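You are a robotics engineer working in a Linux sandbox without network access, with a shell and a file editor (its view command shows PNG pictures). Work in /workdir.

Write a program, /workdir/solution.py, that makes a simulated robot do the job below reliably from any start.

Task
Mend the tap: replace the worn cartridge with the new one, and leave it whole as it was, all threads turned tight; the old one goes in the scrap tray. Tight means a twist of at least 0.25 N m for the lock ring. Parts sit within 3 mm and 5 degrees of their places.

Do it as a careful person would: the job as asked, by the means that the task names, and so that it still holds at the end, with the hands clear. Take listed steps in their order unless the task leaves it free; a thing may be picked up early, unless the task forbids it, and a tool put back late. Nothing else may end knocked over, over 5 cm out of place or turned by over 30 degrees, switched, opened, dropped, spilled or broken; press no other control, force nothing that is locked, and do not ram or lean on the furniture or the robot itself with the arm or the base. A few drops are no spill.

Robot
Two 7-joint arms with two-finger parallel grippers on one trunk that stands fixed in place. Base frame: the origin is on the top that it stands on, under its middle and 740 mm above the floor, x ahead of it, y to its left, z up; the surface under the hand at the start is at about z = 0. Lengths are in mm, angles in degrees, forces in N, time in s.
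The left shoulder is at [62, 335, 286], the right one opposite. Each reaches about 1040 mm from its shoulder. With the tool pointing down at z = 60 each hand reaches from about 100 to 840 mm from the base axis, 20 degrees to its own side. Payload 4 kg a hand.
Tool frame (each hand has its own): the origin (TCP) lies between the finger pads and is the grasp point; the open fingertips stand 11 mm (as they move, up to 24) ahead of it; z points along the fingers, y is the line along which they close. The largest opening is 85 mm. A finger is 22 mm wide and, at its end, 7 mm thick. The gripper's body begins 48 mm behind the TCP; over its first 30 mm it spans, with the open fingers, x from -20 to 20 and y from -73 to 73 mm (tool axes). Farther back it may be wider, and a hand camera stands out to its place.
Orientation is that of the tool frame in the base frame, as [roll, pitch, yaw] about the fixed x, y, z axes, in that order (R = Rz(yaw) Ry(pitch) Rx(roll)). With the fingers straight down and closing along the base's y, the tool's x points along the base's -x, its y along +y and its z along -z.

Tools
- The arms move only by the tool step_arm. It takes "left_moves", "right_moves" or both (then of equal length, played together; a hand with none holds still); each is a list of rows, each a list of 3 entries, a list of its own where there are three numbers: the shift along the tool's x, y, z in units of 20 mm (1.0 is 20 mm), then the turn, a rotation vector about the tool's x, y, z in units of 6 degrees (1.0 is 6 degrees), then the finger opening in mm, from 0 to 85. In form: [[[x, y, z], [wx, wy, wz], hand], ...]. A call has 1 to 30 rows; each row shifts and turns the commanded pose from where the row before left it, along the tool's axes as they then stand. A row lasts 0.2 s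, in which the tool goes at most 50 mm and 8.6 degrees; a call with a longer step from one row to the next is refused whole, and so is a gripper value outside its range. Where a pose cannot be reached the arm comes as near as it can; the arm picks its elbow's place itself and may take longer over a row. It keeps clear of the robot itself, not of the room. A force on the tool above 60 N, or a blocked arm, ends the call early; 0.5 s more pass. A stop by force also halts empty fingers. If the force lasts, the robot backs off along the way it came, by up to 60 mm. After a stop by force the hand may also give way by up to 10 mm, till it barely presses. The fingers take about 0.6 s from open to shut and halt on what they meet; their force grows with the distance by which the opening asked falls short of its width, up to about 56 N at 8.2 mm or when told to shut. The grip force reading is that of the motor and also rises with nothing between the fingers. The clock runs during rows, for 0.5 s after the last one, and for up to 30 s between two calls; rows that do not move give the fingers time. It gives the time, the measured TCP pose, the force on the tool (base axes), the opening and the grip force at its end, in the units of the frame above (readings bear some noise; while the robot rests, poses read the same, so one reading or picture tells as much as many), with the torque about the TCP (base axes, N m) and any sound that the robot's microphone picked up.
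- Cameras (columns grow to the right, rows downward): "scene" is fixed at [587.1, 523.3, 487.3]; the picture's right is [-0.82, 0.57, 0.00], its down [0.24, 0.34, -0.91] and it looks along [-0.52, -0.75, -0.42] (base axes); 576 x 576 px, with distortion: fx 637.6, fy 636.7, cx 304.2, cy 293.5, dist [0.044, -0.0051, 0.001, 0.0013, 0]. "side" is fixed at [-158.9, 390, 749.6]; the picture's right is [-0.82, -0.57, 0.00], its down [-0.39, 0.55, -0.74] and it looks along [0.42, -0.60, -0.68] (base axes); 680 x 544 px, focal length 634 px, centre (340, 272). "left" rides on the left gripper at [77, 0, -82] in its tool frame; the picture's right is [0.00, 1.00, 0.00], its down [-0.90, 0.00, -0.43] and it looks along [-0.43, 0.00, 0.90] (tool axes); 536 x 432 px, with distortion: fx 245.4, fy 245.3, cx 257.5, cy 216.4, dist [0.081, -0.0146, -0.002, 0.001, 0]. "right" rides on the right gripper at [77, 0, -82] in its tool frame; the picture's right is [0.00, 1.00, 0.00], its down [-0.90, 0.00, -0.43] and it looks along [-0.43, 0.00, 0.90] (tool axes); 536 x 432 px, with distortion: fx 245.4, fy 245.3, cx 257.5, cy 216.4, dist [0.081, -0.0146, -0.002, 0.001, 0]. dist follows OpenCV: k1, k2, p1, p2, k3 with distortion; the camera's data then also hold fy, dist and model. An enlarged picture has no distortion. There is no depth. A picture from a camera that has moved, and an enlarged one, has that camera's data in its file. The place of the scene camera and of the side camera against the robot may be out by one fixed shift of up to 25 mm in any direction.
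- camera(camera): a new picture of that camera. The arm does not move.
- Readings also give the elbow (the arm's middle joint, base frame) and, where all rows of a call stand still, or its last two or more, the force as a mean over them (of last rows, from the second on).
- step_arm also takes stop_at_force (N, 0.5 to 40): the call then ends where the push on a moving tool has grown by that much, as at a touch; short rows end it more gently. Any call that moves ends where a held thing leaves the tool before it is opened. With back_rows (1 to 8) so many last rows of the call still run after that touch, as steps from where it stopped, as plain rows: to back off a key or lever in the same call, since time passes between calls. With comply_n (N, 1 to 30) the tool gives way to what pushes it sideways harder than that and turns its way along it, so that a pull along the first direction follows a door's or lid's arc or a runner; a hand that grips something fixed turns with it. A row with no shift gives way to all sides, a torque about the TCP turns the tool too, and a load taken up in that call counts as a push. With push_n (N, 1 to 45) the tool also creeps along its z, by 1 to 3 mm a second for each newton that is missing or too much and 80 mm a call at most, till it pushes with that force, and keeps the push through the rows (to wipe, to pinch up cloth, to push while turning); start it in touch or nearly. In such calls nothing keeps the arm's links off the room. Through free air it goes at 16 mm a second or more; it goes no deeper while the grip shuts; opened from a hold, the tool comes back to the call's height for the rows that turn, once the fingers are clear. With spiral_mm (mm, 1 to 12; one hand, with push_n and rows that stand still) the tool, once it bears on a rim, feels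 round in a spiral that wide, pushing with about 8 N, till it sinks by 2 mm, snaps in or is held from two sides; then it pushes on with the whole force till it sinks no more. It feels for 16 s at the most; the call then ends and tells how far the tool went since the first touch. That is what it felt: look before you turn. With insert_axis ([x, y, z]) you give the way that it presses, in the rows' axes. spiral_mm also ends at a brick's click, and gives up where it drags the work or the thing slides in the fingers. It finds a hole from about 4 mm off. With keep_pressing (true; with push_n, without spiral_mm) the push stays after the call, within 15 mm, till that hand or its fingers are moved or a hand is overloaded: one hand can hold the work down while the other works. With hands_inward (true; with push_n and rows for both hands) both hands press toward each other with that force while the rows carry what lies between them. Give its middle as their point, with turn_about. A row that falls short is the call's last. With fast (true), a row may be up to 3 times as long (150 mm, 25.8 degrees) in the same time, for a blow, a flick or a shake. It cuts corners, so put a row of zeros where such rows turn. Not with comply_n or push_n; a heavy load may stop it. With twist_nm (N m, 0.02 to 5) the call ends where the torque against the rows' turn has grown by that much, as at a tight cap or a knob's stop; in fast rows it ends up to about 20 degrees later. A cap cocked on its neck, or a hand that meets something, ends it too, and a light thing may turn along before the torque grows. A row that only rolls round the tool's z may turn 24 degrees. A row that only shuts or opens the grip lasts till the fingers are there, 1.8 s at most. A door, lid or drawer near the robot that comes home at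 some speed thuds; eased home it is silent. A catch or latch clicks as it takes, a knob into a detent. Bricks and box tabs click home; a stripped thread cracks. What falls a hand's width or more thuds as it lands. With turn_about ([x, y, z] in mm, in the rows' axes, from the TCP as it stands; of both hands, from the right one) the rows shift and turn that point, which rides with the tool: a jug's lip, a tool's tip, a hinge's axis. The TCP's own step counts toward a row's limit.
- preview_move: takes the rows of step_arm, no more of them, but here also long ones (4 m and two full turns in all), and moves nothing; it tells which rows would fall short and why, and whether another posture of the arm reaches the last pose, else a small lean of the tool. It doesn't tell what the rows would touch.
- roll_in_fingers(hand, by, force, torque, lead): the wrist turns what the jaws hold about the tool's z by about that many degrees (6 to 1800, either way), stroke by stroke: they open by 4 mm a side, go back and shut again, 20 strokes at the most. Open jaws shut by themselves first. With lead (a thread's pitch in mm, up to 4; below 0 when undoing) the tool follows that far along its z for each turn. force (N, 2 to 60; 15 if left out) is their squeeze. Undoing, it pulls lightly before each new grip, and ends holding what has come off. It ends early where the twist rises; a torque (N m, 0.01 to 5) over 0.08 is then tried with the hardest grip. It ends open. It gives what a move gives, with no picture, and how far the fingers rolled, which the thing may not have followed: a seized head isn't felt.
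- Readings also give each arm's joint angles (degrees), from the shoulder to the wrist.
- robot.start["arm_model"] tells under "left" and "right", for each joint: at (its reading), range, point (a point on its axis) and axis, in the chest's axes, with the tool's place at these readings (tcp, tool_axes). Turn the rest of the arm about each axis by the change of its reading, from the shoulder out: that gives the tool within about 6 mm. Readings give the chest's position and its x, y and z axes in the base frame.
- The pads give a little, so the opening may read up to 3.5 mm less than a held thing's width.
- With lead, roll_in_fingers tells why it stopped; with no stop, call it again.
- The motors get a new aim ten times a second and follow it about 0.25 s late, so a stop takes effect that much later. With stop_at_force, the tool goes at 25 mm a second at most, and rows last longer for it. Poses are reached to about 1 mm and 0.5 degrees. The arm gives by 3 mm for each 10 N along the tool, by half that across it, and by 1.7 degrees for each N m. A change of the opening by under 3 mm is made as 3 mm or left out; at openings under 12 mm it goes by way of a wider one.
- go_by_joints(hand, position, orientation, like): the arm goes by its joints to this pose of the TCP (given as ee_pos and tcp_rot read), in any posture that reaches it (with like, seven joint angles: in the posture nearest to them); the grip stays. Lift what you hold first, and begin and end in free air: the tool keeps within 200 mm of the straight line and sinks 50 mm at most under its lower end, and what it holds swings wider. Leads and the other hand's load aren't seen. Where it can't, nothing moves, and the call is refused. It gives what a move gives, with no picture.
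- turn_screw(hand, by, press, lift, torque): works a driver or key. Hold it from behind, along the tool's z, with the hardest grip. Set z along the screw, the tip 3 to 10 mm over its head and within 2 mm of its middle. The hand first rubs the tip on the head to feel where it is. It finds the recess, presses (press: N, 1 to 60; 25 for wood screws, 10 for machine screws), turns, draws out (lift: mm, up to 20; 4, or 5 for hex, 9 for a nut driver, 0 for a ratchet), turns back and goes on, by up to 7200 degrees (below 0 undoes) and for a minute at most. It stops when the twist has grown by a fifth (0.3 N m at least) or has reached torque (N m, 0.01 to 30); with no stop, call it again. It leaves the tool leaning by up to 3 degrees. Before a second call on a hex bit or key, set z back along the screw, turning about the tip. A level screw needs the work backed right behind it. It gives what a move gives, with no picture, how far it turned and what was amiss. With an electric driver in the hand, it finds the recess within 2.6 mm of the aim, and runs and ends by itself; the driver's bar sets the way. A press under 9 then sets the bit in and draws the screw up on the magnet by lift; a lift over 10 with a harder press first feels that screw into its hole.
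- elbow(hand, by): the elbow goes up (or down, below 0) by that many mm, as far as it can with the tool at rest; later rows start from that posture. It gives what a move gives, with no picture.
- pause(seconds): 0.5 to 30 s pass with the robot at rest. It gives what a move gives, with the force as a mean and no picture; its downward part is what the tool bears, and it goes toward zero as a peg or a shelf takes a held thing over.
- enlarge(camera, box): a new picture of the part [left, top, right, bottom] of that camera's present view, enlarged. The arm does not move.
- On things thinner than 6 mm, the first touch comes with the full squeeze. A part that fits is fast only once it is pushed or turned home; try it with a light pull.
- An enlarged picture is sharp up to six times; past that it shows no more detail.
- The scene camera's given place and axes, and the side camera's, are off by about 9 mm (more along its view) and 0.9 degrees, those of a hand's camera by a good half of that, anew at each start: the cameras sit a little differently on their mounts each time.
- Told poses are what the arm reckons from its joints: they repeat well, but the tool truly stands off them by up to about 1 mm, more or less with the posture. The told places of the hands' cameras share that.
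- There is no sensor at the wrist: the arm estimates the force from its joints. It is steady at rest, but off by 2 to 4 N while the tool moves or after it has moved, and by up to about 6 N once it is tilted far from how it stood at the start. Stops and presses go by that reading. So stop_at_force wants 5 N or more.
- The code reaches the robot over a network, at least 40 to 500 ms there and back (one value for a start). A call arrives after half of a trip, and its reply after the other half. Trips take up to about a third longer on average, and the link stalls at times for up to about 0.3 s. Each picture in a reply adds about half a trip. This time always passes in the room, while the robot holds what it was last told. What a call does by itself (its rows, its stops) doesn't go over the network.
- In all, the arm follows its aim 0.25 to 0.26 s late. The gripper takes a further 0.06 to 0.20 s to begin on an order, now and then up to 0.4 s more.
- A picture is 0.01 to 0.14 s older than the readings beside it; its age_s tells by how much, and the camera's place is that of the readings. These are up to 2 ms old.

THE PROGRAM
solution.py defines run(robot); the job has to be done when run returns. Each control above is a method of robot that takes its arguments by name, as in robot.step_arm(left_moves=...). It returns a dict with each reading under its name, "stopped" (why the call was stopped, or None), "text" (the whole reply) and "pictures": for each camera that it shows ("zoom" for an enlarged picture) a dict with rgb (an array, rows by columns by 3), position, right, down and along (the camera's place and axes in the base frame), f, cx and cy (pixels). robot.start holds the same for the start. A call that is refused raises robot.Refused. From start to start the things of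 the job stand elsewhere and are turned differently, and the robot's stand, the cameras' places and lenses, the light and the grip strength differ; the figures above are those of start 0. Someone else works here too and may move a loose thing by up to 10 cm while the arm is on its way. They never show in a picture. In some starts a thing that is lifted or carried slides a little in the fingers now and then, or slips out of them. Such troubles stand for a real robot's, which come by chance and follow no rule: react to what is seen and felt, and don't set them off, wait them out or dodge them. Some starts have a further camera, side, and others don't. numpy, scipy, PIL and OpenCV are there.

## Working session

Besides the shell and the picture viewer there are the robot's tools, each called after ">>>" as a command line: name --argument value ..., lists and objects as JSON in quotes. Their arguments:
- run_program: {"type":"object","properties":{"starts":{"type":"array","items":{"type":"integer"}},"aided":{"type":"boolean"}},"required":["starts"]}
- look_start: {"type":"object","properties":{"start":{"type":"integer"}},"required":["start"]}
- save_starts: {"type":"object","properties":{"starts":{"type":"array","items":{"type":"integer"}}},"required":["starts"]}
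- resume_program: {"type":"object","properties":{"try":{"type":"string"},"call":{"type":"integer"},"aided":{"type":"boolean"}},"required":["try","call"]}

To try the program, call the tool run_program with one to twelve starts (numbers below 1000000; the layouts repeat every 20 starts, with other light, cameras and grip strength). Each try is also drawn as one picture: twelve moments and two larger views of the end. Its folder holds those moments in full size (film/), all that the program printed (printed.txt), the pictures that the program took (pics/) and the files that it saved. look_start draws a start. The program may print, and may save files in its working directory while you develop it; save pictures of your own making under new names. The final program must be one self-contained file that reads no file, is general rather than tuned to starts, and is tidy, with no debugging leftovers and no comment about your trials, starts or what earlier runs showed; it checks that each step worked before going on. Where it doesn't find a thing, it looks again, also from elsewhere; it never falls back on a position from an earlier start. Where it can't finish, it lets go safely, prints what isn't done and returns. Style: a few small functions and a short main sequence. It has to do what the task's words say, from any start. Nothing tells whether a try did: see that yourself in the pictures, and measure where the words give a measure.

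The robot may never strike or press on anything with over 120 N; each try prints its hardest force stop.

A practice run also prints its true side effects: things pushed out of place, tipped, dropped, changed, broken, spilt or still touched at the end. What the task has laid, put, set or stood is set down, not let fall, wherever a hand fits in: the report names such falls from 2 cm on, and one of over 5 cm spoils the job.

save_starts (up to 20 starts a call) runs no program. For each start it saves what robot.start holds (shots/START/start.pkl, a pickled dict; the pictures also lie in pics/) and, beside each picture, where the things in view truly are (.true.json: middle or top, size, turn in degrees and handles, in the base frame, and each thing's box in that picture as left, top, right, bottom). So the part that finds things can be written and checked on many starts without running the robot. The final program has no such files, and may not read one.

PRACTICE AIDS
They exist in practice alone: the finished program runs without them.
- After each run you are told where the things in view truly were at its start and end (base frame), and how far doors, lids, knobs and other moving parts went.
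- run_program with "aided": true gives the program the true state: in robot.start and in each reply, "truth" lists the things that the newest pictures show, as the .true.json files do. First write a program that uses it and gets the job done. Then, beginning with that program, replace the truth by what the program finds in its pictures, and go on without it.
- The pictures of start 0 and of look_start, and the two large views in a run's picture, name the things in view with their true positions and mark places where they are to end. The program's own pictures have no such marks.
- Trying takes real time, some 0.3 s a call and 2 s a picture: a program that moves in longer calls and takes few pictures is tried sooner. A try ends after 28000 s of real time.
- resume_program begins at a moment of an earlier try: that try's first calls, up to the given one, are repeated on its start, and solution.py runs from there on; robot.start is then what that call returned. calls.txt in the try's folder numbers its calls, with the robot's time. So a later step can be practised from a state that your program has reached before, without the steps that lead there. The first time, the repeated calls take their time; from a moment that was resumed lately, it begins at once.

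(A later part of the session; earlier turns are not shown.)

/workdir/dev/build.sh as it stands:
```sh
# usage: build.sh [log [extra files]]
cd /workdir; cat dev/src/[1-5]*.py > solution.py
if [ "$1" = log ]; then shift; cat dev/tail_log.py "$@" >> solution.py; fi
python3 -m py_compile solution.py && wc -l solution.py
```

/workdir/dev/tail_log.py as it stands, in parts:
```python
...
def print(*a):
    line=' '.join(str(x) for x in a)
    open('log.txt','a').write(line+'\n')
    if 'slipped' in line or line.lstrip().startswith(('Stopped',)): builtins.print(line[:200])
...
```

>>> run_program --starts '[300,301,302,303,304,305,306,307,308,309]'

```text
start 300: the program ran to its end; ended at 992 s after 512 calls; force stops 0; side effects: none; picture: runs/042_start300/film.png
truly, at the start (base frame, mm): new cartridge middle [117.0, -151.0, 36.0], turned 156.0 degrees; dome cover middle [240.0, -100.0, 110.0], turned -90.0 degrees; tap lever middle [240.0, -66.0, 144.0], turned -90.0 degrees; faucet scrap top [220.0, 145.0, 4.0], turned -90.0 degrees; leaflet middle [512.0, -49.0, 133.0], turned -84.0 degrees; tap body middle [240.0, -72.0, 55.0], turned -90.0 degrees; scrap tray middle [220.0, 145.0, 15.0], turned -90.0 degrees
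truly, at the end (base frame, mm): new cartridge middle [242.0, -100.0, 105.0], turned -90.0 degrees; lock ring middle [240.0, -100.0, 107.0], turned -29.0 degrees; dome cover middle [240.0, -100.0, 110.0], turned -90.0 degrees; tap lever middle [239.0, -67.0, 144.0], turned -88.0 degrees; worn cartridge middle [219.0, 147.0, 40.0], turned 0.0 degrees; faucet scrap top [220.0, 145.0, 4.0], turned -90.0 degrees; tap body middle [240.0, -72.0, 55.0], turned -90.0 degrees; leaflet middle [514.0, -48.0, 133.0], turned -83.0 degrees; scrap tray middle [220.0, 145.0, 15.0], turned -90.0 degrees
the lever slipped out of the fingers
the lever slipped out of the fingers

start 301: the program ran to its end; ended at 888 s after 437 calls; force stops 0; side effects: none; picture: runs/042_start301/film.png
truly, at the start (base frame, mm): new cartridge middle [140.0, -98.0, 36.0], turned 88.0 degrees; dome cover middle [290.0, 50.0, 110.0], turned -90.0 degrees; tap lever middle [290.0, 84.0, 144.0], turned -90.0 degrees; faucet scrap top [270.0, 295.0, 4.0], turned -90.0 degrees; leaflet middle [513.0, 62.0, 133.0], turned -93.0 degrees; tap body middle [290.0, 78.0, 55.0], turned -90.0 degrees; scrap tray middle [270.0, 295.0, 15.0], turned -90.0 degrees
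truly, at the end (base frame, mm): new cartridge middle [291.0, 51.0, 105.0], turned -90.0 degrees; lock ring middle [290.0, 50.0, 107.0], turned -160.0 degrees; dome cover middle [290.0, 50.0, 110.0], turned -90.0 degrees; tap lever middle [289.0, 84.0, 144.0], turned -88.0 degrees; worn cartridge middle [270.0, 295.0, 40.0], turned 0.0 degrees; faucet scrap top [270.0, 295.0, 4.0], turned -90.0 degrees; tap body middle [290.0, 78.0, 55.0], turned -90.0 degrees; leaflet middle [513.0, 62.0, 133.0], turned -93.0 degrees; scrap tray middle [270.0, 295.0, 15.0], turned -90.0 degrees

start 302: the program ran to its end; ended at 777 s after 367 calls; force stops 0; side effects: none; picture: runs/042_start302/film.png
truly, at the start (base frame, mm): new cartridge middle [7.0, -183.0, 36.0], turned -43.0 degrees; dome cover middle [190.0, -50.0, 110.0], turned -90.0 degrees; tap lever middle [190.0, -16.0, 144.0], turned -90.0 degrees; faucet scrap top [170.0, 195.0, 4.0], turned -90.0 degrees; leaflet middle [487.0, -97.0, 133.0], turned -78.0 degrees; tap body middle [190.0, -22.0, 55.0], turned -90.0 degrees; scrap tray middle [170.0, 195.0, 15.0], turned -90.0 degrees
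truly, at the end (base frame, mm): new cartridge middle [192.0, -50.0, 105.0], turned -89.0 degrees; dome cover middle [191.0, -51.0, 110.0], turned -90.0 degrees; tap lever middle [192.0, -17.0, 144.0], turned -92.0 degrees; worn cartridge middle [170.0, 196.0, 40.0], turned 89.0 degrees; faucet scrap top [170.0, 195.0, 4.0], turned -90.0 degrees; tap body middle [190.0, -23.0, 55.0], turned -90.0 degrees; leaflet middle [487.0, -97.0, 133.0], turned -78.0 degrees; scrap tray middle [170.0, 195.0, 15.0], turned -90.0 degrees

start 303: the program ran to its end; ended at 839 s after 380 calls; force stops 0; side effects: none; picture: runs/042_start303/film.png
truly, at the start (base frame, mm): new cartridge middle [172.0, 71.0, 36.0], turned 109.0 degrees; dome cover middle [290.0, 50.0, 110.0], turned -90.0 degrees; tap lever middle [290.0, 84.0, 144.0], turned -90.0 degrees; faucet scrap top [270.0, 295.0, 4.0], turned -90.0 degrees; leaflet middle [522.0, 46.0, 133.0], turned -106.0 degrees; tap body middle [290.0, 78.0, 55.0], turned -90.0 degrees; scrap tray middle [270.0, 295.0, 15.0], turned -90.0 degrees
truly, at the end (base frame, mm): new cartridge middle [292.0, 50.0, 106.0], turned -90.0 degrees; dome cover middle [290.0, 50.0, 110.0], turned -90.0 degrees; tap lever middle [291.0, 84.0, 144.0], turned -92.0 degrees; worn cartridge middle [271.0, 296.0, 40.0], turned 0.0 degrees; faucet scrap top [270.0, 295.0, 4.0], turned -90.0 degrees; tap body middle [290.0, 78.0, 55.0], turned -90.0 degrees; leaflet middle [522.0, 46.0, 133.0], turned -106.0 degrees; scrap tray middle [270.0, 295.0, 15.0], turned -90.0 degrees

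start 304: the program ran to its end; ended at 818 s after 433 calls; force stops 0; side effects: none; picture: runs/042_start304/film.png
truly, at the start (base frame, mm): new cartridge middle [386.0, -212.0, 36.0], turned 88.0 degrees; dome cover middle [290.0, -50.0, 110.0], turned -90.0 degrees; tap lever middle [290.0, -16.0, 144.0], turned -90.0 degrees; faucet scrap top [270.0, 195.0, 4.0], turned -90.0 degrees; leaflet middle [571.0, -14.0, 133.0], turned -102.0 degrees; tap body middle [290.0, -22.0, 55.0], turned -90.0 degrees; scrap tray middle [270.0, 195.0, 15.0], turned -90.0 degrees
truly, at the end (base frame, mm): new cartridge middle [290.0, -50.0, 106.0], turned -91.0 degrees; dome cover middle [289.0, -50.0, 110.0], turned -95.0 degrees; tap lever middle [289.0, -17.0, 144.0], turned -90.0 degrees; worn cartridge middle [270.0, 197.0, 40.0], turned 0.0 degrees; faucet scrap top [270.0, 195.0, 4.0], turned -90.0 degrees; tap body middle [289.0, -22.0, 55.0], turned -91.0 degrees; leaflet middle [571.0, -14.0, 133.0], turned -102.0 degrees; scrap tray middle [270.0, 195.0, 15.0], turned -90.0 degrees
the lever slipped out of the fingers

start 305: the program ran to its end; ended at 734 s after 369 calls; force stops 0; side effects: none; picture: runs/042_start305/film.png
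truly, at the start (base frame, mm): new cartridge middle [250.0, -394.0, 36.0], turned -110.0 degrees; dome cover middle [240.0, -150.0, 110.0], turned -90.0 degrees; tap lever middle [240.0, -116.0, 144.0], turned -90.0 degrees; faucet scrap top [220.0, 95.0, 4.0], turned -90.0 degrees; leaflet middle [521.0, -97.0, 133.0], turned -96.0 degrees; tap body middle [240.0, -122.0, 55.0], turned -90.0 degrees
truly, at the end (base frame, mm): new cartridge middle [241.0, -150.0, 105.0], turned -91.0 degrees; dome cover middle [239.0, -151.0, 110.0], turned -92.0 degrees; tap lever middle [239.0, -117.0, 144.0], turned -90.0 degrees; worn cartridge middle [219.0, 96.0, 40.0], turned 0.0 degrees; faucet scrap top [220.0, 95.0, 4.0], turned -90.0 degrees; tap body middle [239.0, -122.0, 55.0], turned -90.0 degrees; leaflet middle [521.0, -97.0, 133.0], turned -96.0 degrees; scrap tray middle [220.0, 95.0, 15.0], turned -90.0 degrees

start 306: the program ran to its end; ended at 824 s after 448 calls; force stops 0; side effects: none; picture: runs/042_start306/film.png
truly, at the start (base frame, mm): new cartridge middle [278.0, -188.0, 36.0], turned 61.0 degrees; dome cover middle [290.0, 0.0, 110.0], turned -90.0 degrees; tap lever middle [290.0, 34.0, 144.0], turned -90.0 degrees; faucet scrap top [270.0, 245.0, 4.0], turned -90.0 degrees; scrap tray middle [270.0, 245.0, 15.0], turned -90.0 degrees; leaflet middle [550.0, -25.0, 133.0], turned -86.0 degrees; tap body middle [290.0, 28.0, 55.0], turned -90.0 degrees
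truly, at the end (base frame, mm): new cartridge middle [290.0, -1.0, 105.0], turned -90.0 degrees; lock ring middle [289.0, -2.0, 107.0], turned -26.0 degrees; dome cover middle [289.0, -2.0, 110.0], turned -92.0 degrees; tap lever middle [289.0, 32.0, 144.0], turned -89.0 degrees; worn cartridge middle [269.0, 245.0, 40.0], turned 0.0 degrees; faucet scrap top [270.0, 245.0, 4.0], turned -90.0 degrees; tap body middle [289.0, 26.0, 55.0], turned -90.0 degrees; leaflet middle [550.0, -25.0, 133.0], turned -86.0 degrees; scrap tray middle [270.0, 245.0, 15.0], turned -90.0 degrees

start 307: the program ran to its end; ended at 1384 s after 617 calls; force stops 0; side effects: none; picture: runs/042_start307/film.png
truly, at the start (base frame, mm): new cartridge middle [165.0, -271.0, 36.0], turned -163.0 degrees; dome cover middle [290.0, -150.0, 110.0], turned -90.0 degrees; tap lever middle [290.0, -116.0, 144.0], turned -90.0 degrees; faucet scrap top [270.0, 95.0, 4.0], turned -90.0 degrees; leaflet middle [561.0, -145.0, 133.0], turned -81.0 degrees; tap body middle [290.0, -122.0, 55.0], turned -90.0 degrees; scrap tray middle [270.0, 95.0, 15.0], turned -90.0 degrees
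truly, at the end (base frame, mm): new cartridge middle [292.0, -150.0, 105.0], turned -90.0 degrees; lock ring middle [290.0, -150.0, 107.0], turned -95.0 degrees; dome cover middle [290.0, -150.0, 110.0], turned -90.0 degrees; tap lever middle [291.0, -117.0, 144.0], turned -91.0 degrees; worn cartridge middle [269.0, 96.0, 40.0], turned 0.0 degrees; faucet scrap top [270.0, 95.0, 4.0], turned -90.0 degrees; tap body middle [290.0, -122.0, 55.0], turned -90.0 degrees; leaflet middle [561.0, -145.0, 133.0], turned -81.0 degrees; scrap tray middle [270.0, 95.0, 15.0], turned -90.0 degrees
the lock ring slipped out of the fingers
the lock ring slipped out of the fingers

start 308: the program ran to its end; ended at 841 s after 441 calls; force stops 0; side effects: none; picture: runs/042_start308/film.png
truly, at the start (base frame, mm): new cartridge middle [256.0, -310.0, 36.0], turned -26.0 degrees; dome cover middle [240.0, -150.0, 110.0], turned -90.0 degrees; tap lever middle [240.0, -116.0, 144.0], turned -90.0 degrees; faucet scrap top [220.0, 95.0, 4.0], turned -90.0 degrees; leaflet middle [451.0, -51.0, 133.0], turned -90.0 degrees; tap body middle [240.0, -122.0, 55.0], turned -90.0 degrees
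truly, at the end (base frame, mm): new cartridge middle [241.0, -150.0, 105.0], turned -89.0 degrees; dome cover middle [240.0, -150.0, 110.0], turned -91.0 degrees; tap lever middle [240.0, -116.0, 144.0], turned -90.0 degrees; worn cartridge middle [219.0, 97.0, 40.0], turned 0.0 degrees; faucet scrap top [220.0, 95.0, 4.0], turned -90.0 degrees; tap body middle [240.0, -122.0, 55.0], turned -90.0 degrees; leaflet middle [451.0, -51.0, 133.0], turned -90.0 degrees; scrap tray middle [220.0, 95.0, 15.0], turned -90.0 degrees

start 309: the program ran to its end; ended at 1295 s after 681 calls; force stops 0; side effects: none; picture: runs/042_start309/film.png
truly, at the start (base frame, mm): new cartridge middle [209.0, -233.0, 36.0], turned 121.0 degrees; dome cover middle [290.0, -50.0, 110.0], turned -90.0 degrees; tap lever middle [290.0, -16.0, 144.0], turned -90.0 degrees; faucet scrap top [270.0, 195.0, 4.0], turned -90.0 degrees; leaflet middle [531.0, 50.0, 133.0], turned -93.0 degrees; scrap tray middle [270.0, 195.0, 15.0], turned -90.0 degrees; tap body middle [290.0, -22.0, 55.0], turned -90.0 degrees
truly, at the end (base frame, mm): new cartridge middle [292.0, -50.0, 105.0], turned -91.0 degrees; lock ring middle [290.0, -50.0, 107.0], turned -175.0 degrees; dome cover middle [290.0, -50.0, 110.0], turned -90.0 degrees; tap lever middle [289.0, -16.0, 144.0], turned -89.0 degrees; worn cartridge middle [269.0, 196.0, 40.0], turned 0.0 degrees; faucet scrap top [270.0, 195.0, 4.0], turned -90.0 degrees; tap body middle [290.0, -22.0, 55.0], turned -90.0 degrees; leaflet middle [531.0, 50.0, 133.0], turned -93.0 degrees; scrap tray middle [270.0, 195.0, 15.0], turned -90.0 degrees
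the lever slipped out of the fingers
the lever slipped out of the fingers
the lock ring slipped out of the fingers
the lock ring slipped out of the fingers
```

```bash
cd /workdir && md5sum solution.py && ls runs/042_start300 runs/042_start300/film | head -40 && python3 - <<'EOF'
from PIL import Image, ImageDraw
import glob
ds=sorted(glob.glob('runs/042_start*'))
tiles=[]
for d in ds:
    im=Image.open(d+'/film.png').convert('RGB'); w,h=im.size
    t=im.crop((120,600,520,1000)); ImageDraw.Draw(t).text((5,5),d[-3:],fill=(255,255,255)); tiles.append(t)
out=Image.new('RGB',(1600,1200))
for i,t in enumerate(tiles): out.paste(t,(400*(i%4),400*(i//4)))
out.save('v/ends042.png')
EOF
cat runs/042_*/printed.txt
```

```text
457c875e23c4a1d75e78166758f17a66  solution.py
runs/042_start300:
calls.txt
film
film.png
pics
printed.txt
solution.py

runs/042_start300/film:
00_0s.png
01_33s.png
02_86s.png
03_130s.png
04_198s.png
05_249s.png
06_315s.png
07_399s.png
08_494s.png
09_650s.png
10_804s.png
11_992s.png
the lever slipped out of the fingers
the lever slipped out of the fingers
the lever slipped out of the fingers
the lock ring slipped out of the fingers
the lock ring slipped out of the fingers
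the lever slipped out of the fingers
the lever slipped out of the fingers
the lock ring slipped out of the fingers
the lock ring slipped out of the fingers
```

View /workdir/v/ends042.png

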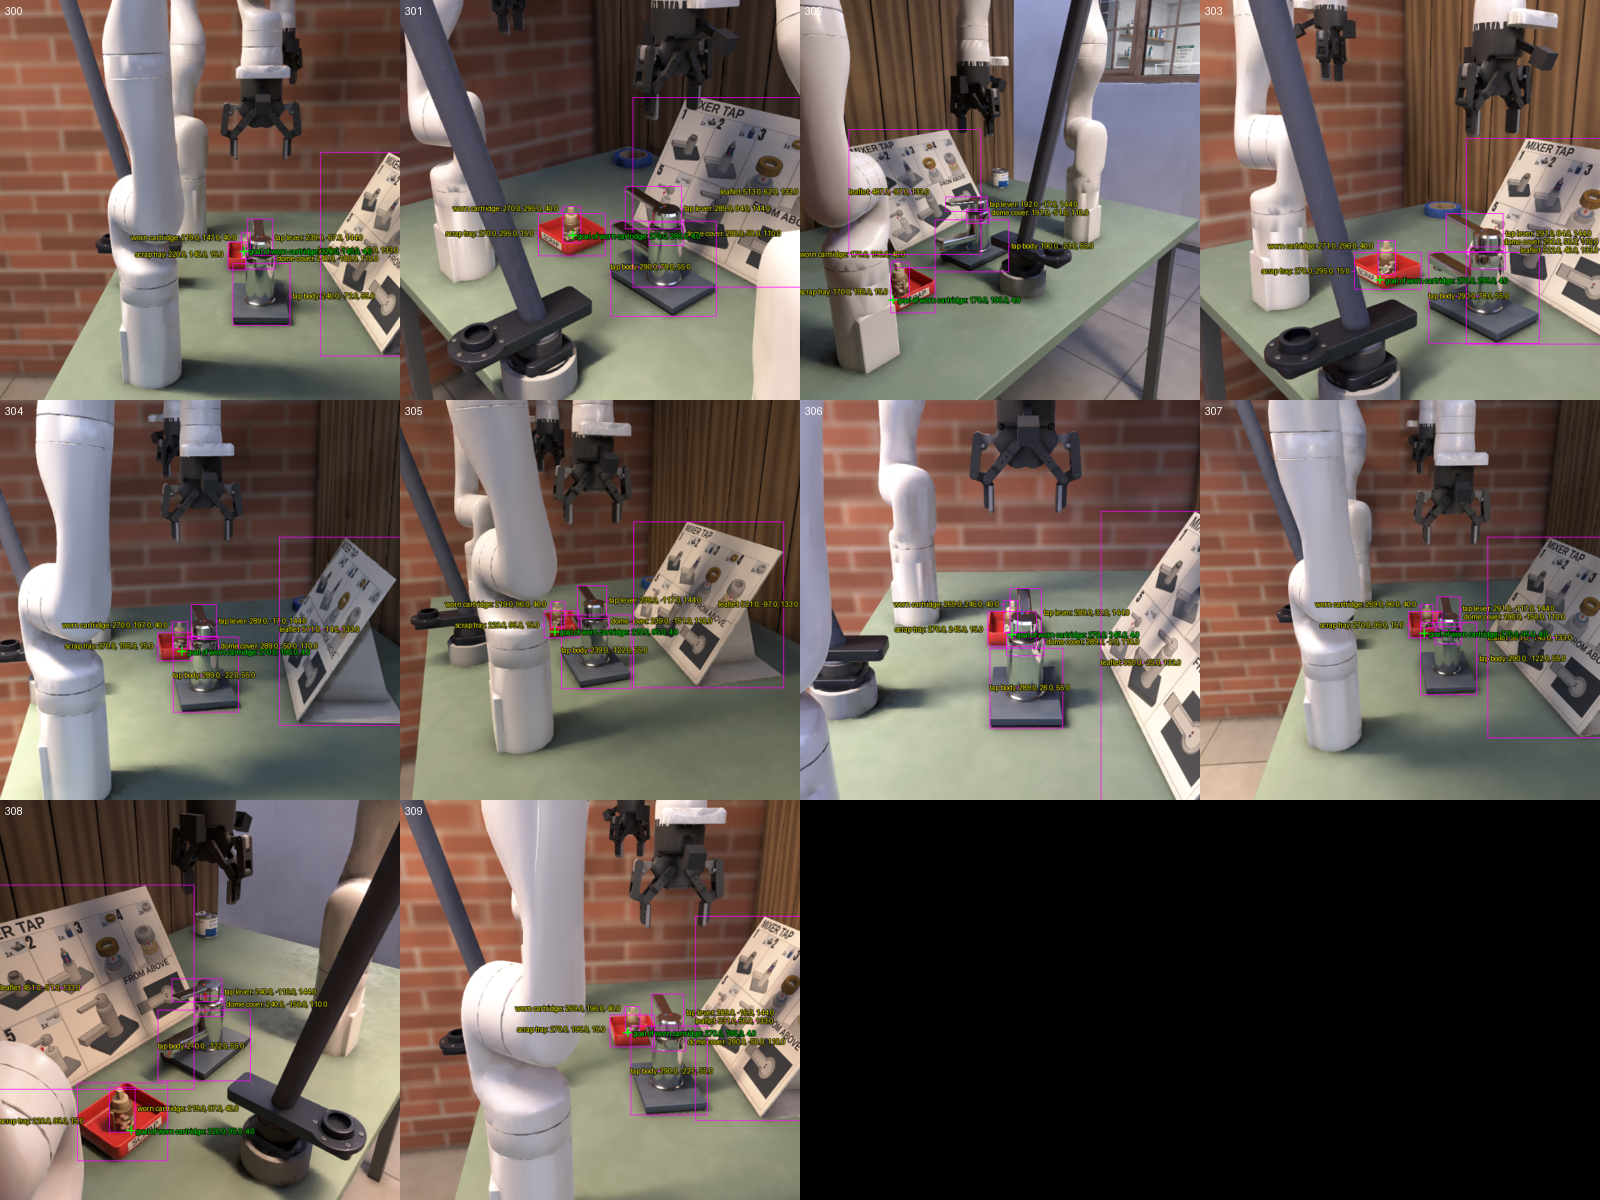

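>>> run_program --starts '[310,311,312,313,314,315,316,317,318,319]'

```text
start 310: the program ran to its end; ended at 791 s after 407 calls; force stops 0; side effects: none; picture: runs/043_start310/film.png
truly, at the start (base frame, mm): new cartridge middle [78.0, -175.0, 36.0], turned 115.0 degrees; dome cover middle [240.0, -100.0, 110.0], turned -90.0 degrees; tap lever middle [240.0, -66.0, 144.0], turned -90.0 degrees; faucet scrap top [220.0, 145.0, 4.0], turned -90.0 degrees; leaflet middle [508.0, -186.0, 133.0], turned -93.0 degrees; small enamel tin middle [650.0, -620.0, 36.0], turned -77.0 degrees; tap body middle [240.0, -72.0, 55.0], turned -90.0 degrees
truly, at the end (base frame, mm): new cartridge middle [242.0, -101.0, 105.0], turned -90.0 degrees; lock ring middle [240.0, -101.0, 107.0], turned -31.0 degrees; dome cover middle [240.0, -101.0, 110.0], turned -90.0 degrees; tap lever middle [239.0, -68.0, 144.0], turned -88.0 degrees; worn cartridge middle [219.0, 146.0, 40.0], turned 0.0 degrees; faucet scrap top [220.0, 145.0, 4.0], turned -90.0 degrees; tap body middle [240.0, -73.0, 55.0], turned -90.0 degrees; leaflet middle [508.0, -186.0, 133.0], turned -93.0 degrees; scrap tray middle [220.0, 145.0, 15.0], turned -90.0 degrees

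start 311: the program ran to its end; ended at 1053 s after 476 calls; force stops 0; side effects: none; picture: runs/043_start311/film.png
truly, at the start (base frame, mm): new cartridge middle [258.0, -208.0, 36.0], turned 86.0 degrees; dome cover middle [240.0, 0.0, 110.0], turned -90.0 degrees; tap lever middle [240.0, 34.0, 144.0], turned -90.0 degrees; faucet scrap top [220.0, 245.0, 4.0], turned -90.0 degrees; leaflet middle [508.0, -85.0, 133.0], turned -85.0 degrees; scrap tray middle [220.0, 245.0, 15.0], turned -90.0 degrees; tap body middle [240.0, 28.0, 55.0], turned -90.0 degrees
truly, at the end (base frame, mm): new cartridge middle [241.0, -1.0, 105.0], turned -90.0 degrees; dome cover middle [239.0, -2.0, 110.0], turned -92.0 degrees; tap lever middle [239.0, 32.0, 144.0], turned -89.0 degrees; worn cartridge middle [218.0, 247.0, 40.0], turned 0.0 degrees; faucet scrap top [220.0, 245.0, 4.0], turned -90.0 degrees; tap body middle [239.0, 26.0, 55.0], turned -90.0 degrees; leaflet middle [508.0, -85.0, 133.0], turned -85.0 degrees; scrap tray middle [220.0, 245.0, 15.0], turned -90.0 degrees

start 312: the program ran to its end; ended at 769 s after 406 calls; force stops 0; side effects: none; picture: runs/043_start312/film.png
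truly, at the start (base frame, mm): new cartridge middle [75.0, -94.0, 36.0], turned 113.0 degrees; dome cover middle [190.0, -100.0, 110.0], turned -90.0 degrees; tap lever middle [190.0, -66.0, 144.0], turned -90.0 degrees; faucet scrap top [170.0, 145.0, 4.0], turned -90.0 degrees; leaflet middle [439.0, -207.0, 133.0], turned -77.0 degrees; tap body middle [190.0, -72.0, 55.0], turned -90.0 degrees
truly, at the end (base frame, mm): new cartridge middle [192.0, -101.0, 105.0], turned -89.0 degrees; lock ring middle [190.0, -101.0, 107.0], turned -29.0 degrees; dome cover middle [190.0, -101.0, 110.0], turned -90.0 degrees; tap lever middle [189.0, -67.0, 144.0], turned -88.0 degrees; worn cartridge middle [170.0, 146.0, 40.0], turned 0.0 degrees; faucet scrap top [170.0, 145.0, 4.0], turned -90.0 degrees; tap body middle [190.0, -73.0, 55.0], turned -90.0 degrees; leaflet middle [439.0, -207.0, 133.0], turned -77.0 degrees; scrap tray middle [170.0, 145.0, 15.0], turned -90.0 degrees

start 313: the program ran to its end; ended at 759 s after 397 calls; force stops 0; side effects: none; picture: runs/043_start313/film.png
truly, at the start (base frame, mm): new cartridge middle [175.0, -78.0, 36.0], turned 125.0 degrees; dome cover middle [290.0, 50.0, 110.0], turned -90.0 degrees; tap lever middle [290.0, 84.0, 144.0], turned -90.0 degrees; faucet scrap top [270.0, 295.0, 4.0], turned -90.0 degrees; leaflet middle [562.0, 160.0, 133.0], turned -105.0 degrees; tap body middle [290.0, 78.0, 55.0], turned -90.0 degrees; scrap tray middle [270.0, 295.0, 15.0], turned -90.0 degrees; masking tape middle [700.0, 570.0, 13.0], turned -103.0 degrees
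truly, at the end (base frame, mm): new cartridge middle [292.0, 51.0, 105.0], turned -90.0 degrees; lock ring middle [290.0, 50.0, 107.0], turned -29.0 degrees; dome cover middle [290.0, 50.0, 110.0], turned -89.0 degrees; tap lever middle [291.0, 84.0, 144.0], turned -92.0 degrees; worn cartridge middle [269.0, 296.0, 40.0], turned 0.0 degrees; faucet scrap top [270.0, 295.0, 4.0], turned -90.0 degrees; tap body middle [290.0, 78.0, 55.0], turned -90.0 degrees; leaflet middle [562.0, 160.0, 133.0], turned -105.0 degrees; scrap tray middle [270.0, 295.0, 15.0], turned -90.0 degrees

start 314: the program ran to its end; ended at 707 s after 420 calls; force stops 0; side effects: none; picture: runs/043_start314/film.png
truly, at the start (base frame, mm): new cartridge middle [433.0, -124.0, 36.0], turned -37.0 degrees; dome cover middle [290.0, 0.0, 110.0], turned -90.0 degrees; tap lever middle [290.0, 34.0, 144.0], turned -90.0 degrees; faucet scrap top [270.0, 245.0, 4.0], turned -90.0 degrees; tap body middle [290.0, 28.0, 55.0], turned -90.0 degrees; scrap tray middle [270.0, 245.0, 15.0], turned -90.0 degrees; leaflet middle [637.0, 92.0, 133.0], turned -82.0 degrees
truly, at the end (base frame, mm): new cartridge middle [289.0, -3.0, 105.0], turned -90.0 degrees; dome cover middle [287.0, -3.0, 110.0], turned 0.0 degrees; tap lever middle [287.0, 31.0, 144.0], turned -89.0 degrees; worn cartridge middle [269.0, 246.0, 40.0], turned 0.0 degrees; faucet scrap top [270.0, 245.0, 4.0], turned -90.0 degrees; tap body middle [287.0, 25.0, 55.0], turned -90.0 degrees; scrap tray middle [270.0, 245.0, 15.0], turned -90.0 degrees; leaflet middle [637.0, 92.0, 133.0], turned -82.0 degrees
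the dome slipped out of the fingers

start 315: the program ran to its end; ended at 743 s after 406 calls; force stops 0; side effects: none; picture: runs/043_start315/film.png
truly, at the start (base frame, mm): new cartridge middle [273.0, -88.0, 36.0], turned -11.0 degrees; dome cover middle [240.0, 50.0, 110.0], turned -90.0 degrees; tap lever middle [240.0, 84.0, 144.0], turned -90.0 degrees; faucet scrap top [220.0, 295.0, 4.0], turned -90.0 degrees; leaflet middle [418.0, -26.0, 133.0], turned -91.0 degrees; tap body middle [240.0, 78.0, 55.0], turned -90.0 degrees; masking tape middle [650.0, 570.0, 13.0], turned -103.0 degrees; scrap tray middle [220.0, 295.0, 15.0], turned -90.0 degrees
truly, at the end (base frame, mm): new cartridge middle [241.0, 51.0, 106.0], turned -90.0 degrees; lock ring middle [240.0, 50.0, 107.0], turned -35.0 degrees; dome cover middle [240.0, 50.0, 110.0], turned -90.0 degrees; tap lever middle [239.0, 84.0, 144.0], turned -88.0 degrees; worn cartridge middle [220.0, 294.0, 40.0], turned -150.0 degrees; faucet scrap top [220.0, 295.0, 4.0], turned -90.0 degrees; tap body middle [240.0, 78.0, 55.0], turned -90.0 degrees; leaflet middle [418.0, -26.0, 133.0], turned -91.0 degrees; scrap tray middle [220.0, 295.0, 15.0], turned -90.0 degrees

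start 316: the program ran to its end; ended at 914 s after 480 calls; force stops 0; side effects: none; picture: runs/043_start316/film.png
truly, at the start (base frame, mm): new cartridge middle [123.0, -245.0, 36.0], turned -121.0 degrees; dome cover middle [240.0, 0.0, 110.0], turned -90.0 degrees; tap lever middle [240.0, 34.0, 144.0], turned -90.0 degrees; faucet scrap top [220.0, 245.0, 4.0], turned -90.0 degrees; leaflet middle [521.0, 75.0, 133.0], turned -93.0 degrees; scrap tray middle [220.0, 245.0, 15.0], turned -90.0 degrees; tap body middle [240.0, 28.0, 55.0], turned -90.0 degrees; masking tape middle [650.0, 520.0, 13.0], turned -103.0 degrees
truly, at the end (base frame, mm): new cartridge middle [241.0, 0.0, 105.0], turned -91.0 degrees; lock ring middle [240.0, 0.0, 107.0], turned -29.0 degrees; dome cover middle [240.0, 0.0, 110.0], turned -90.0 degrees; tap lever middle [239.0, 33.0, 144.0], turned -89.0 degrees; worn cartridge middle [220.0, 245.0, 40.0], turned 0.0 degrees; faucet scrap top [220.0, 245.0, 4.0], turned -90.0 degrees; tap body middle [240.0, 28.0, 55.0], turned -90.0 degrees; leaflet middle [521.0, 75.0, 133.0], turned -93.0 degrees; scrap tray middle [220.0, 245.0, 15.0], turned -90.0 degrees
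the lever slipped out of the fingers

start 317: the program ran to its end; ended at 740 s after 365 calls; force stops 0; side effects: none; picture: runs/043_start317/film.png
truly, at the start (base frame, mm): new cartridge middle [231.0, -235.0, 36.0], turned 20.0 degrees; dome cover middle [290.0, -50.0, 110.0], turned -90.0 degrees; tap lever middle [290.0, -16.0, 144.0], turned -90.0 degrees; faucet scrap top [270.0, 195.0, 4.0], turned -90.0 degrees; leaflet middle [566.0, -26.0, 133.0], turned -89.0 degrees; tap body middle [290.0, -22.0, 55.0], turned -90.0 degrees; scrap tray middle [270.0, 195.0, 15.0], turned -90.0 degrees
truly, at the end (base frame, mm): new cartridge middle [291.0, -50.0, 105.0], turned -90.0 degrees; lock ring middle [290.0, -51.0, 107.0], turned -27.0 degrees; dome cover middle [290.0, -51.0, 110.0], turned -90.0 degrees; tap lever middle [292.0, -17.0, 144.0], turned -92.0 degrees; worn cartridge middle [269.0, 195.0, 40.0], turned 0.0 degrees; faucet scrap top [270.0, 195.0, 4.0], turned -90.0 degrees; tap body middle [290.0, -22.0, 55.0], turned -90.0 degrees; leaflet middle [566.0, -26.0, 133.0], turned -89.0 degrees; scrap tray middle [270.0, 195.0, 15.0], turned -90.0 degrees

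start 318: the program ran to its end; ended at 908 s after 452 calls; force stops 1, the hardest at 62 N; side effects: none; picture: runs/043_start318/film.png
truly, at the start (base frame, mm): new cartridge middle [234.0, -319.0, 36.0], turned 14.0 degrees; dome cover middle [190.0, -50.0, 110.0], turned -90.0 degrees; tap lever middle [190.0, -16.0, 144.0], turned -90.0 degrees; faucet scrap top [170.0, 195.0, 4.0], turned -90.0 degrees; leaflet middle [480.0, -25.0, 133.0], turned -83.0 degrees; tap body middle [190.0, -22.0, 55.0], turned -90.0 degrees; scrap tray middle [170.0, 195.0, 15.0], turned -90.0 degrees
truly, at the end (base frame, mm): new cartridge middle [191.0, -50.0, 105.0], turned -90.0 degrees; lock ring middle [190.0, -50.0, 107.0], turned -34.0 degrees; dome cover middle [190.0, -50.0, 110.0], turned 45.0 degrees; tap lever middle [190.0, -16.0, 144.0], turned -89.0 degrees; worn cartridge middle [169.0, 195.0, 40.0], turned 90.0 degrees; faucet scrap top [170.0, 195.0, 4.0], turned -90.0 degrees; tap body middle [190.0, -22.0, 55.0], turned -90.0 degrees; leaflet middle [480.0, -25.0, 133.0], turned -83.0 degrees; scrap tray middle [170.0, 195.0, 15.0], turned -90.0 degrees
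the dome slipped out of the fingers

start 319: the program ran to its end; ended at 822 s after 419 calls; force stops 0; side effects: none; picture: runs/043_start319/film.png
truly, at the start (base frame, mm): new cartridge middle [83.0, -154.0, 36.0], turned 92.0 degrees; dome cover middle [190.0, -150.0, 110.0], turned -90.0 degrees; tap lever middle [190.0, -116.0, 144.0], turned -90.0 degrees; faucet scrap top [170.0, 95.0, 4.0], turned -90.0 degrees; leaflet middle [419.0, -16.0, 133.0], turned -84.0 degrees; small enamel tin middle [600.0, -670.0, 36.0], turned -77.0 degrees
truly, at the end (base frame, mm): new cartridge middle [192.0, -150.0, 105.0], turned -90.0 degrees; dome cover middle [191.0, -150.0, 110.0], turned -90.0 degrees; tap lever middle [190.0, -116.0, 144.0], turned -88.0 degrees; worn cartridge middle [169.0, 96.0, 40.0], turned 0.0 degrees; faucet scrap top [170.0, 95.0, 4.0], turned -90.0 degrees; tap body middle [191.0, -122.0, 55.0], turned -90.0 degrees; leaflet middle [419.0, -16.0, 133.0], turned -84.0 degrees; scrap tray middle [170.0, 95.0, 15.0], turned -90.0 degrees
the lever slipped out of the fingers
```

```bash
cd /workdir && python3 - <<'EOF'
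from PIL import Image, ImageDraw
import glob
ds=sorted(glob.glob('runs/043_start*'))
out=Image.new('RGB',(1600,1200))
for i,d in enumerate(ds):
    im=Image.open(d+'/film.png').convert('RGB')
    t=im.crop((120,600,520,1000)); ImageDraw.Draw(t).text((5,5),d[-3:],fill=(255,255,255)); out.paste(t,(400*(i%4),400*(i//4)))
out.save('v/ends043.png')
EOF
grep -v -E "step_arm$|enlarge$|go_by_joints$" runs/043_start318/calls.txt | head; ls runs/043_start318/pics | grep png | tr '\n' ' '; cp solution.py dev/old/final_candidate1.py
```

```text
000_left.png 000_right.png 000_scene.png 000_side.png 010_zoom.png 020_zoom.png 028_zoom.png 038_zoom.png 039_zoom.png 043_zoom.png 044_zoom.png 046_zoom.png 047_zoom.png 052_zoom.png 053_zoom.png 067_zoom.png 077_zoom.png 084_zoom.png 090_zoom.png 098_zoom.png 106_zoom.png 112_zoom.png 113_zoom.png 128_zoom.png 134_zoom.png 138_zoom.png 139_zoom.png 154_zoom.png 166_zoom.png 174_zoom.png 180_zoom.png 181_zoom.png 230_zoom.png 235_zoom.png 240_zoom.png 241_zoom.png 266_zoom.png 267_zoom.png 272_zoom.png 278_zoom.png 291_zoom.png 292_zoom.png 293_zoom.png 311_zoom.png 324_zoom.png 325_zoom.png 326_zoom.png 405_zoom.png 416_zoom.png 419_zoom.png 422_zoom.png 425_zoom.png 440_zoom.png 441_zoom.png 442_zoom.png 467_zoom.png 474_zoom.png 475_zoom.png 476_zoom.png 
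```

View /workdir/v/ends043.png

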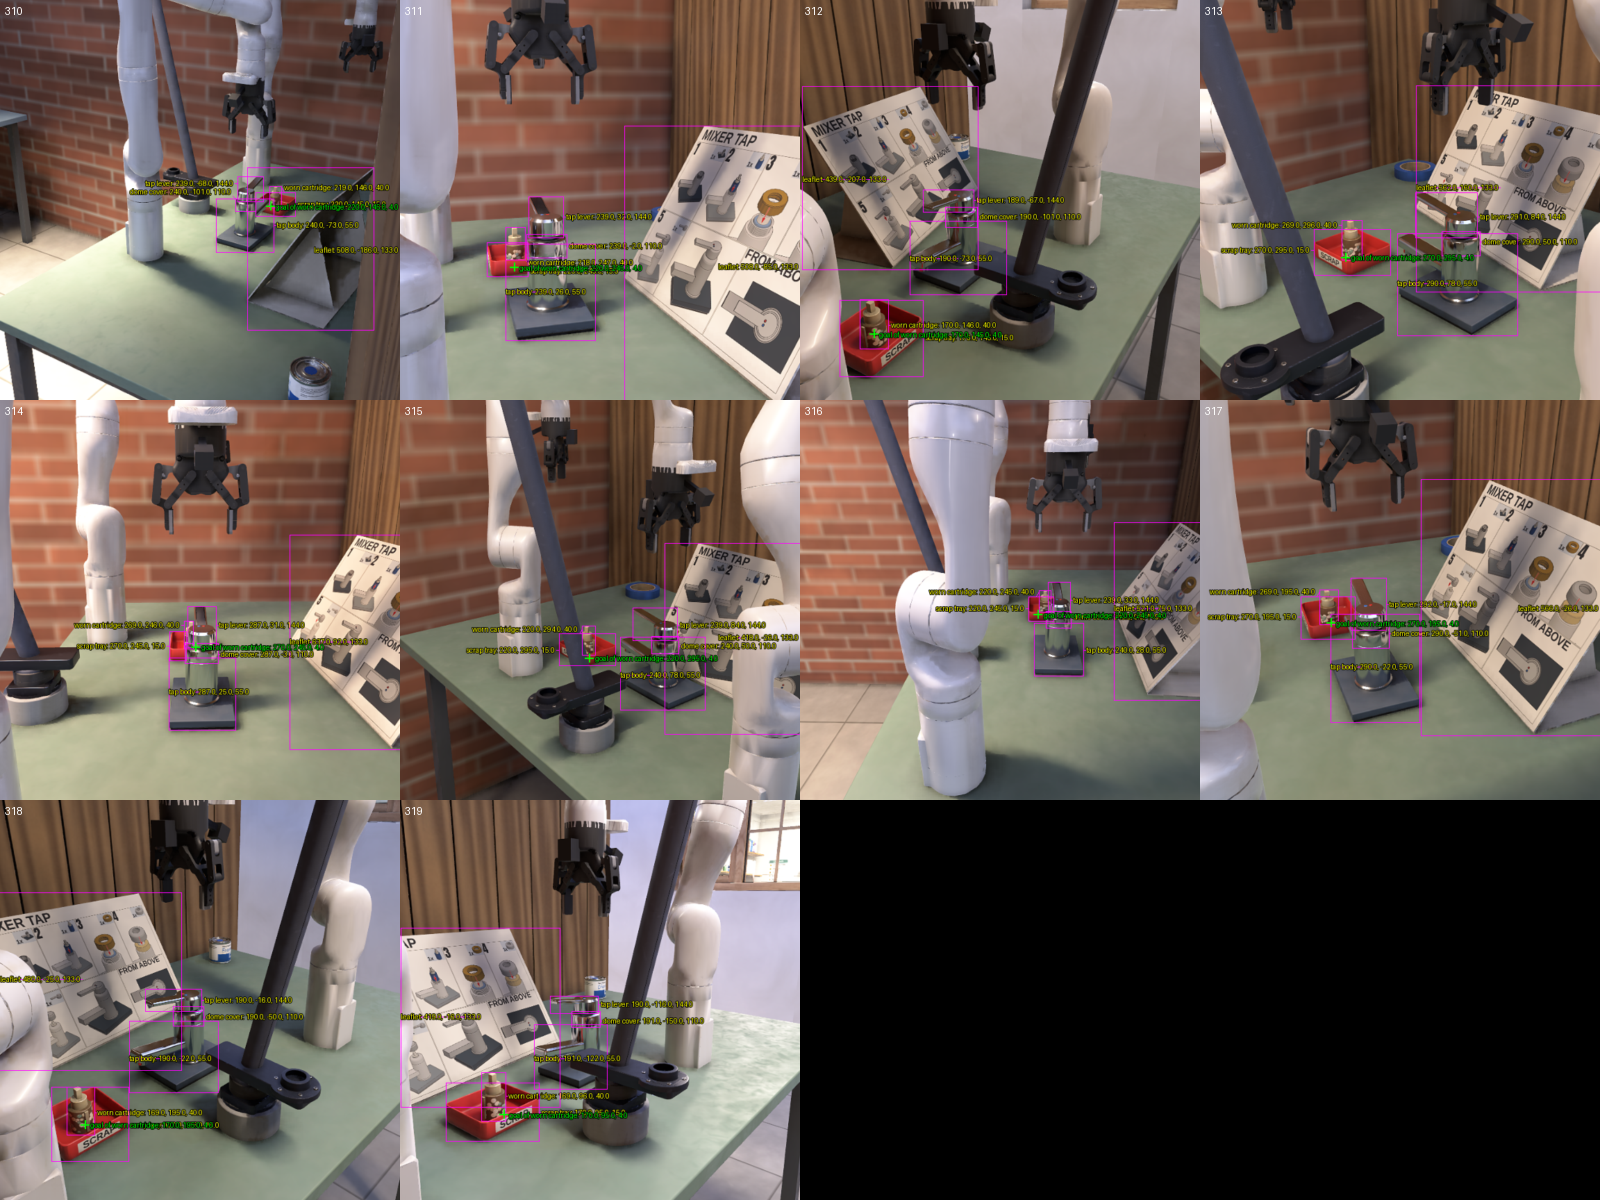

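```bash
cd /workdir && bash dev/build.sh log
```

```text
1637 solution.py
```

>>> run_program --starts '[318,314]' --aided true

```text
start 318: the program ran to its end; ended at 778 s after 369 calls; force stops 0; side effects: none; picture: runs/044_start318/film.png
truly, at the start (base frame, mm): new cartridge middle [234.0, -319.0, 36.0], turned 14.0 degrees; dome cover middle [190.0, -50.0, 110.0], turned -90.0 degrees; tap lever middle [190.0, -16.0, 144.0], turned -90.0 degrees; faucet scrap top [170.0, 195.0, 4.0], turned -90.0 degrees; leaflet middle [480.0, -25.0, 133.0], turned -83.0 degrees; tap body middle [190.0, -22.0, 55.0], turned -90.0 degrees; scrap tray middle [170.0, 195.0, 15.0], turned -90.0 degrees
truly, at the end (base frame, mm): new cartridge middle [191.0, -50.0, 105.0], turned -90.0 degrees; lock ring middle [189.0, -51.0, 107.0], turned -33.0 degrees; dome cover middle [189.0, -51.0, 110.0], turned -91.0 degrees; tap lever middle [189.0, -17.0, 144.0], turned -89.0 degrees; worn cartridge middle [167.0, 195.0, 40.0], turned 90.0 degrees; faucet scrap top [170.0, 195.0, 4.0], turned -90.0 degrees; tap body middle [190.0, -23.0, 55.0], turned -90.0 degrees; leaflet middle [480.0, -25.0, 133.0], turned -83.0 degrees; scrap tray middle [170.0, 195.0, 15.0], turned -90.0 degrees

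start 314: the program ran to its end; ended at 687 s after 387 calls; force stops 0; side effects: none; picture: runs/044_start314/film.png
truly, at the start (base frame, mm): new cartridge middle [433.0, -124.0, 36.0], turned -37.0 degrees; dome cover middle [290.0, 0.0, 110.0], turned -90.0 degrees; tap lever middle [290.0, 34.0, 144.0], turned -90.0 degrees; faucet scrap top [270.0, 245.0, 4.0], turned -90.0 degrees; tap body middle [290.0, 28.0, 55.0], turned -90.0 degrees; scrap tray middle [270.0, 245.0, 15.0], turned -90.0 degrees; leaflet middle [637.0, 92.0, 133.0], turned -82.0 degrees
truly, at the end (base frame, mm): new cartridge middle [291.0, 0.0, 105.0], turned -90.0 degrees; dome cover middle [289.0, -1.0, 110.0], turned -91.0 degrees; tap lever middle [289.0, 33.0, 144.0], turned -89.0 degrees; worn cartridge middle [269.0, 246.0, 40.0], turned 0.0 degrees; faucet scrap top [270.0, 245.0, 4.0], turned -90.0 degrees; tap body middle [290.0, 27.0, 55.0], turned -90.0 degrees; scrap tray middle [270.0, 245.0, 15.0], turned -90.0 degrees; leaflet middle [637.0, 92.0, 133.0], turned -82.0 degrees
```

```bash
cd /workdir && cp dev/old/final_candidate1.py solution.py; python3 - <<'EOF'
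import re
L=[l.split() for l in open('runs/043_start318/calls.txt') if l[0].isdigit()]
t0=0; s=''
for l in L:
    t=float(l[1]); s+=f"{l[0]}{'E' if l[3]=='enlarge' else 'G' if l[3].startswith('go') else ':'}{t-t0:.1f} "; t0=t
print(s)
EOF
head -3 runs/043_start318/calls.txt; ls runs/043_start318/film
python3 - <<'EOF'
from PIL import Image, ImageDraw
import glob
fs=sorted(glob.glob('/workdir/runs/043_start318/pics/*_zoom.png'))[11:]
out=Image.new('RGB',(1600,1000))
for i,f in enumerate(fs):
    t=Image.open(f).convert('RGB'); t.thumbnail((160,200)); ImageDraw.Draw(t).text((3,3),f.split('/')[-1][:3],fill=(255,255,0)); out.paste(t,(160*(i%10),200*(i//10)))
out.save('/workdir/v/z318.png')
EOF
```

```text
1:1.1 2G12.5 3:1.2 4G8.1 5:1.2 6:1.9 7:1.0 8E0.2 9:4.6 10G3.2 11:1.0 12:1.0 13:1.0 14:0.9 15:1.1 16E0.2 17:3.8 18:0.9 19:1.0 20:1.0 21:1.0 22:1.0 23E0.2 24:32.3 25:4.0 26G2.0 27:4.0 28:1.7 29E0.2 30E0.5 31:3.7 32:1.4 33E0.2 34E0.4 35:3.8 36E0.2 37E0.5 38:3.7 39G2.0 40:1.0 41E0.2 42E0.6 43:12.0 44:0.9 45:4.0 46:3.9 47G2.3 48:0.9 49:1.0 50:1.0 51:0.9 52:1.0 53E0.3 54:3.3 55:4.0 56G2.8 57:0.9 58:1.0 59:1.0 60:1.0 61:0.9 62E0.3 63:4.0 64:3.9 65G2.7 66:0.9 67E0.3 68:3.4 69:4.0 70G2.7 71:1.0 72E0.3 73:29.2 74:4.0 75:4.0 76G3.0 77:1.0 78E0.2 79:3.4 80:4.0 81:0.9 82:1.0 83:1.0 84:0.9 85E0.3 86:5.6 87:4.0 88G2.5 89:1.4 90E0.3 91E0.4 92:4.3 93:1.9 94:1.7 95:1.0 96:1.0 97:0.9 98:1.0 99:1.0 100:2.1 101:1.2 102G1.9 103:3.6 104:1.7 105E0.2 106:1.4 107:2.3 108:1.4 109:1.6 110E0.2 111:1.7 112:3.6 113:0.9 114E0.3 115E0.4 116:4.4 117:2.1 118:1.8 119:0.9 120:1.0 121:1.0 122:1.7 123:2.1 124:1.2 125:3.5 126G2.7 127:1.6 128E0.3 129:1.4 130:1.0 131:1.9 132:1.3 133:3.5 134:4.0 135:1.0 136:0.9 137:1.0 138:1.0 139E0.2 140:3.4 141:4.0 142:1.0 143:0.9 144:1.0 145:1.1 146:1.0 147E0.2 148:2.5 149:4.0 150G3.3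 151:1.7 152E0.3 153E0.4 154:4.2 155:1.9 156:1.8 157:4.5 158:1.6 159:6.8 160:2.0 161:1.9 162:0.9 163:4.8 164:2.0 165:6.8 166:2.0 167:0.9 168:1.0 169:1.7 170:1.0 171:4.7 172:2.3 173:6.7 174:2.0 175:1.0 176:0.9 177:2.0 178:1.0 179:4.8 180:1.0 181:0.9 182:1.6 183:6.8 184:2.0 185:0.9 186:1.7 187:1.0 188:4.8 189:0.9 190:6.8 191:2.0 192:1.1 193G1.9 194:2.0 195:4.0 196:1.7 197E0.2 198:1.4 199:2.4 200:1.4 201:1.6 202E0.2 203:1.9 204:1.3 205:3.7 206E0.2 207E0.4 208:4.3 209:1.0 210:1.0 211:1.0 212:1.0 213:2.1 214:0.9 215:1.0 216:1.0 217:1.0 218:0.9 219:1.0 220:1.0 221:0.9 222:1.0 223:1.0 224:0.9 225:1.0 226:2.1 227:1.4 228:3.2 229:4.0 230:1.4 231E0.2 232E0.5 233:1.8 234:2.4 235:1.1 236:1.6 237E0.3 238:3.0 239:4.0 240G2.3 241:0.9 242E0.3 243:4.0 244:1.0 245:0.9 246:1.0 247:1.4 248:1.2 249:1.3 250:1.8 251:1.1 252:4.2 253G2.6 254:1.0 255E0.2 256E0.4 257E0.5 258:1.8 259:1.2 260:1.0 261:1.0 262:0.9 263:1.0 264:2.8 265:3.2 266:1.2 267:1.8 268:1.2 269:1.5 270:3.4 271G2.5 272:3.9 273:1.6 274E0.3 275:4.1 276:1.0 277:1.0 278:1.8 279:1.2 280:1.4 281:1.9 282:1.2 283:4.1 284G3.2 285:1.0 286E0.3 287E0.4 288E0.6 289:1.6 290:1.2 291:1.0 292:1.0 293:1.0 294:0.9 295:3.8 296:1.1 297:1.0 298:1.0 299:1.9 300:0.9 301:4.0 302:1.0 303:1.0 304:1.0 305:0.9 306:1.0 307:1.0 308:0.9 309:1.0 310:1.0 311:0.9 312:1.0 313:1.0 314:0.9 315:1.0 316:1.0 317:1.0 318:1.3 319:5.0 320:1.0 321:1.0 322:1.8 323:1.0 324:5.6 325:1.6 326:6.8 327:2.0 328:1.9 329:0.9 330:5.2 331:1.6 332:6.8 333:2.0 334:1.0 335:1.0 336:1.8 337:1.0 338:4.8 339:1.1 340:6.8 341:2.0 342:1.0 343:1.8 344:1.0 345:6.8 346:6.3 347:1.2 348:6.8 349:1.9 350:1.0 351:1.7 352:1.0 353:2.9 354:1.0 355:0.9 356:1.0 357:1.2 358:1.6 359:2.2 360:3.9 361G3.0 362:1.5 363E0.3 364:4.0 365:1.1 366:0.9 367:1.6 368:1.6 369:1.7 370:2.0 371:4.0 372:1.0 373E0.2 374:3.4 375:4.0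 376E0.2 377:4.5 378:1.0 379E0.2 380:11.1 381:2.0 382E0.2 383:4.3 384:1.0 385:0.9 386:1.0 387:1.0 388:1.9 389:1.2 390:1.3 391:2.0 392:1.9 393:4.0 394G2.5 395:1.0 396E0.2 397E0.5 398E0.6 399:1.6 400:1.2 401:1.0 402:0.9 403:1.0 404:1.0 405:4.4 406:1.3 407:1.4 408:1.4 409:2.4 410:0.9 411:1.0 412:1.0 413:0.9 414:1.0 415:1.0 416:1.0 417:1.5 418:1.1 419:1.0 420:3.6 421:1.5 422E0.3 423:4.2 424:1.9 425:1.2 426:1.4 427:1.9 428:3.8 429E0.3 430E0.4 431E0.7 432:1.7 433:1.1 434:1.7 435:7.9 436:1.3 437:1.2 438:1.4 439:1.6 440:2.3 441:1.0 442:1.0 443:0.9 444:1.0 445:1.0 446:0.9 447:1.0 448:1.0 449:0.9 450:1.4 451:1.6 452:1.7 
1 1.1 s step_arm
2 13.6 s go_by_joints
3 14.8 s step_arm
00_0s.png
01_37s.png
02_93s.png
03_132s.png
04_165s.png
05_231s.png
06_302s.png
07_381s.png
08_475s.png
09_585s.png
10_760s.png
11_908s.png
```

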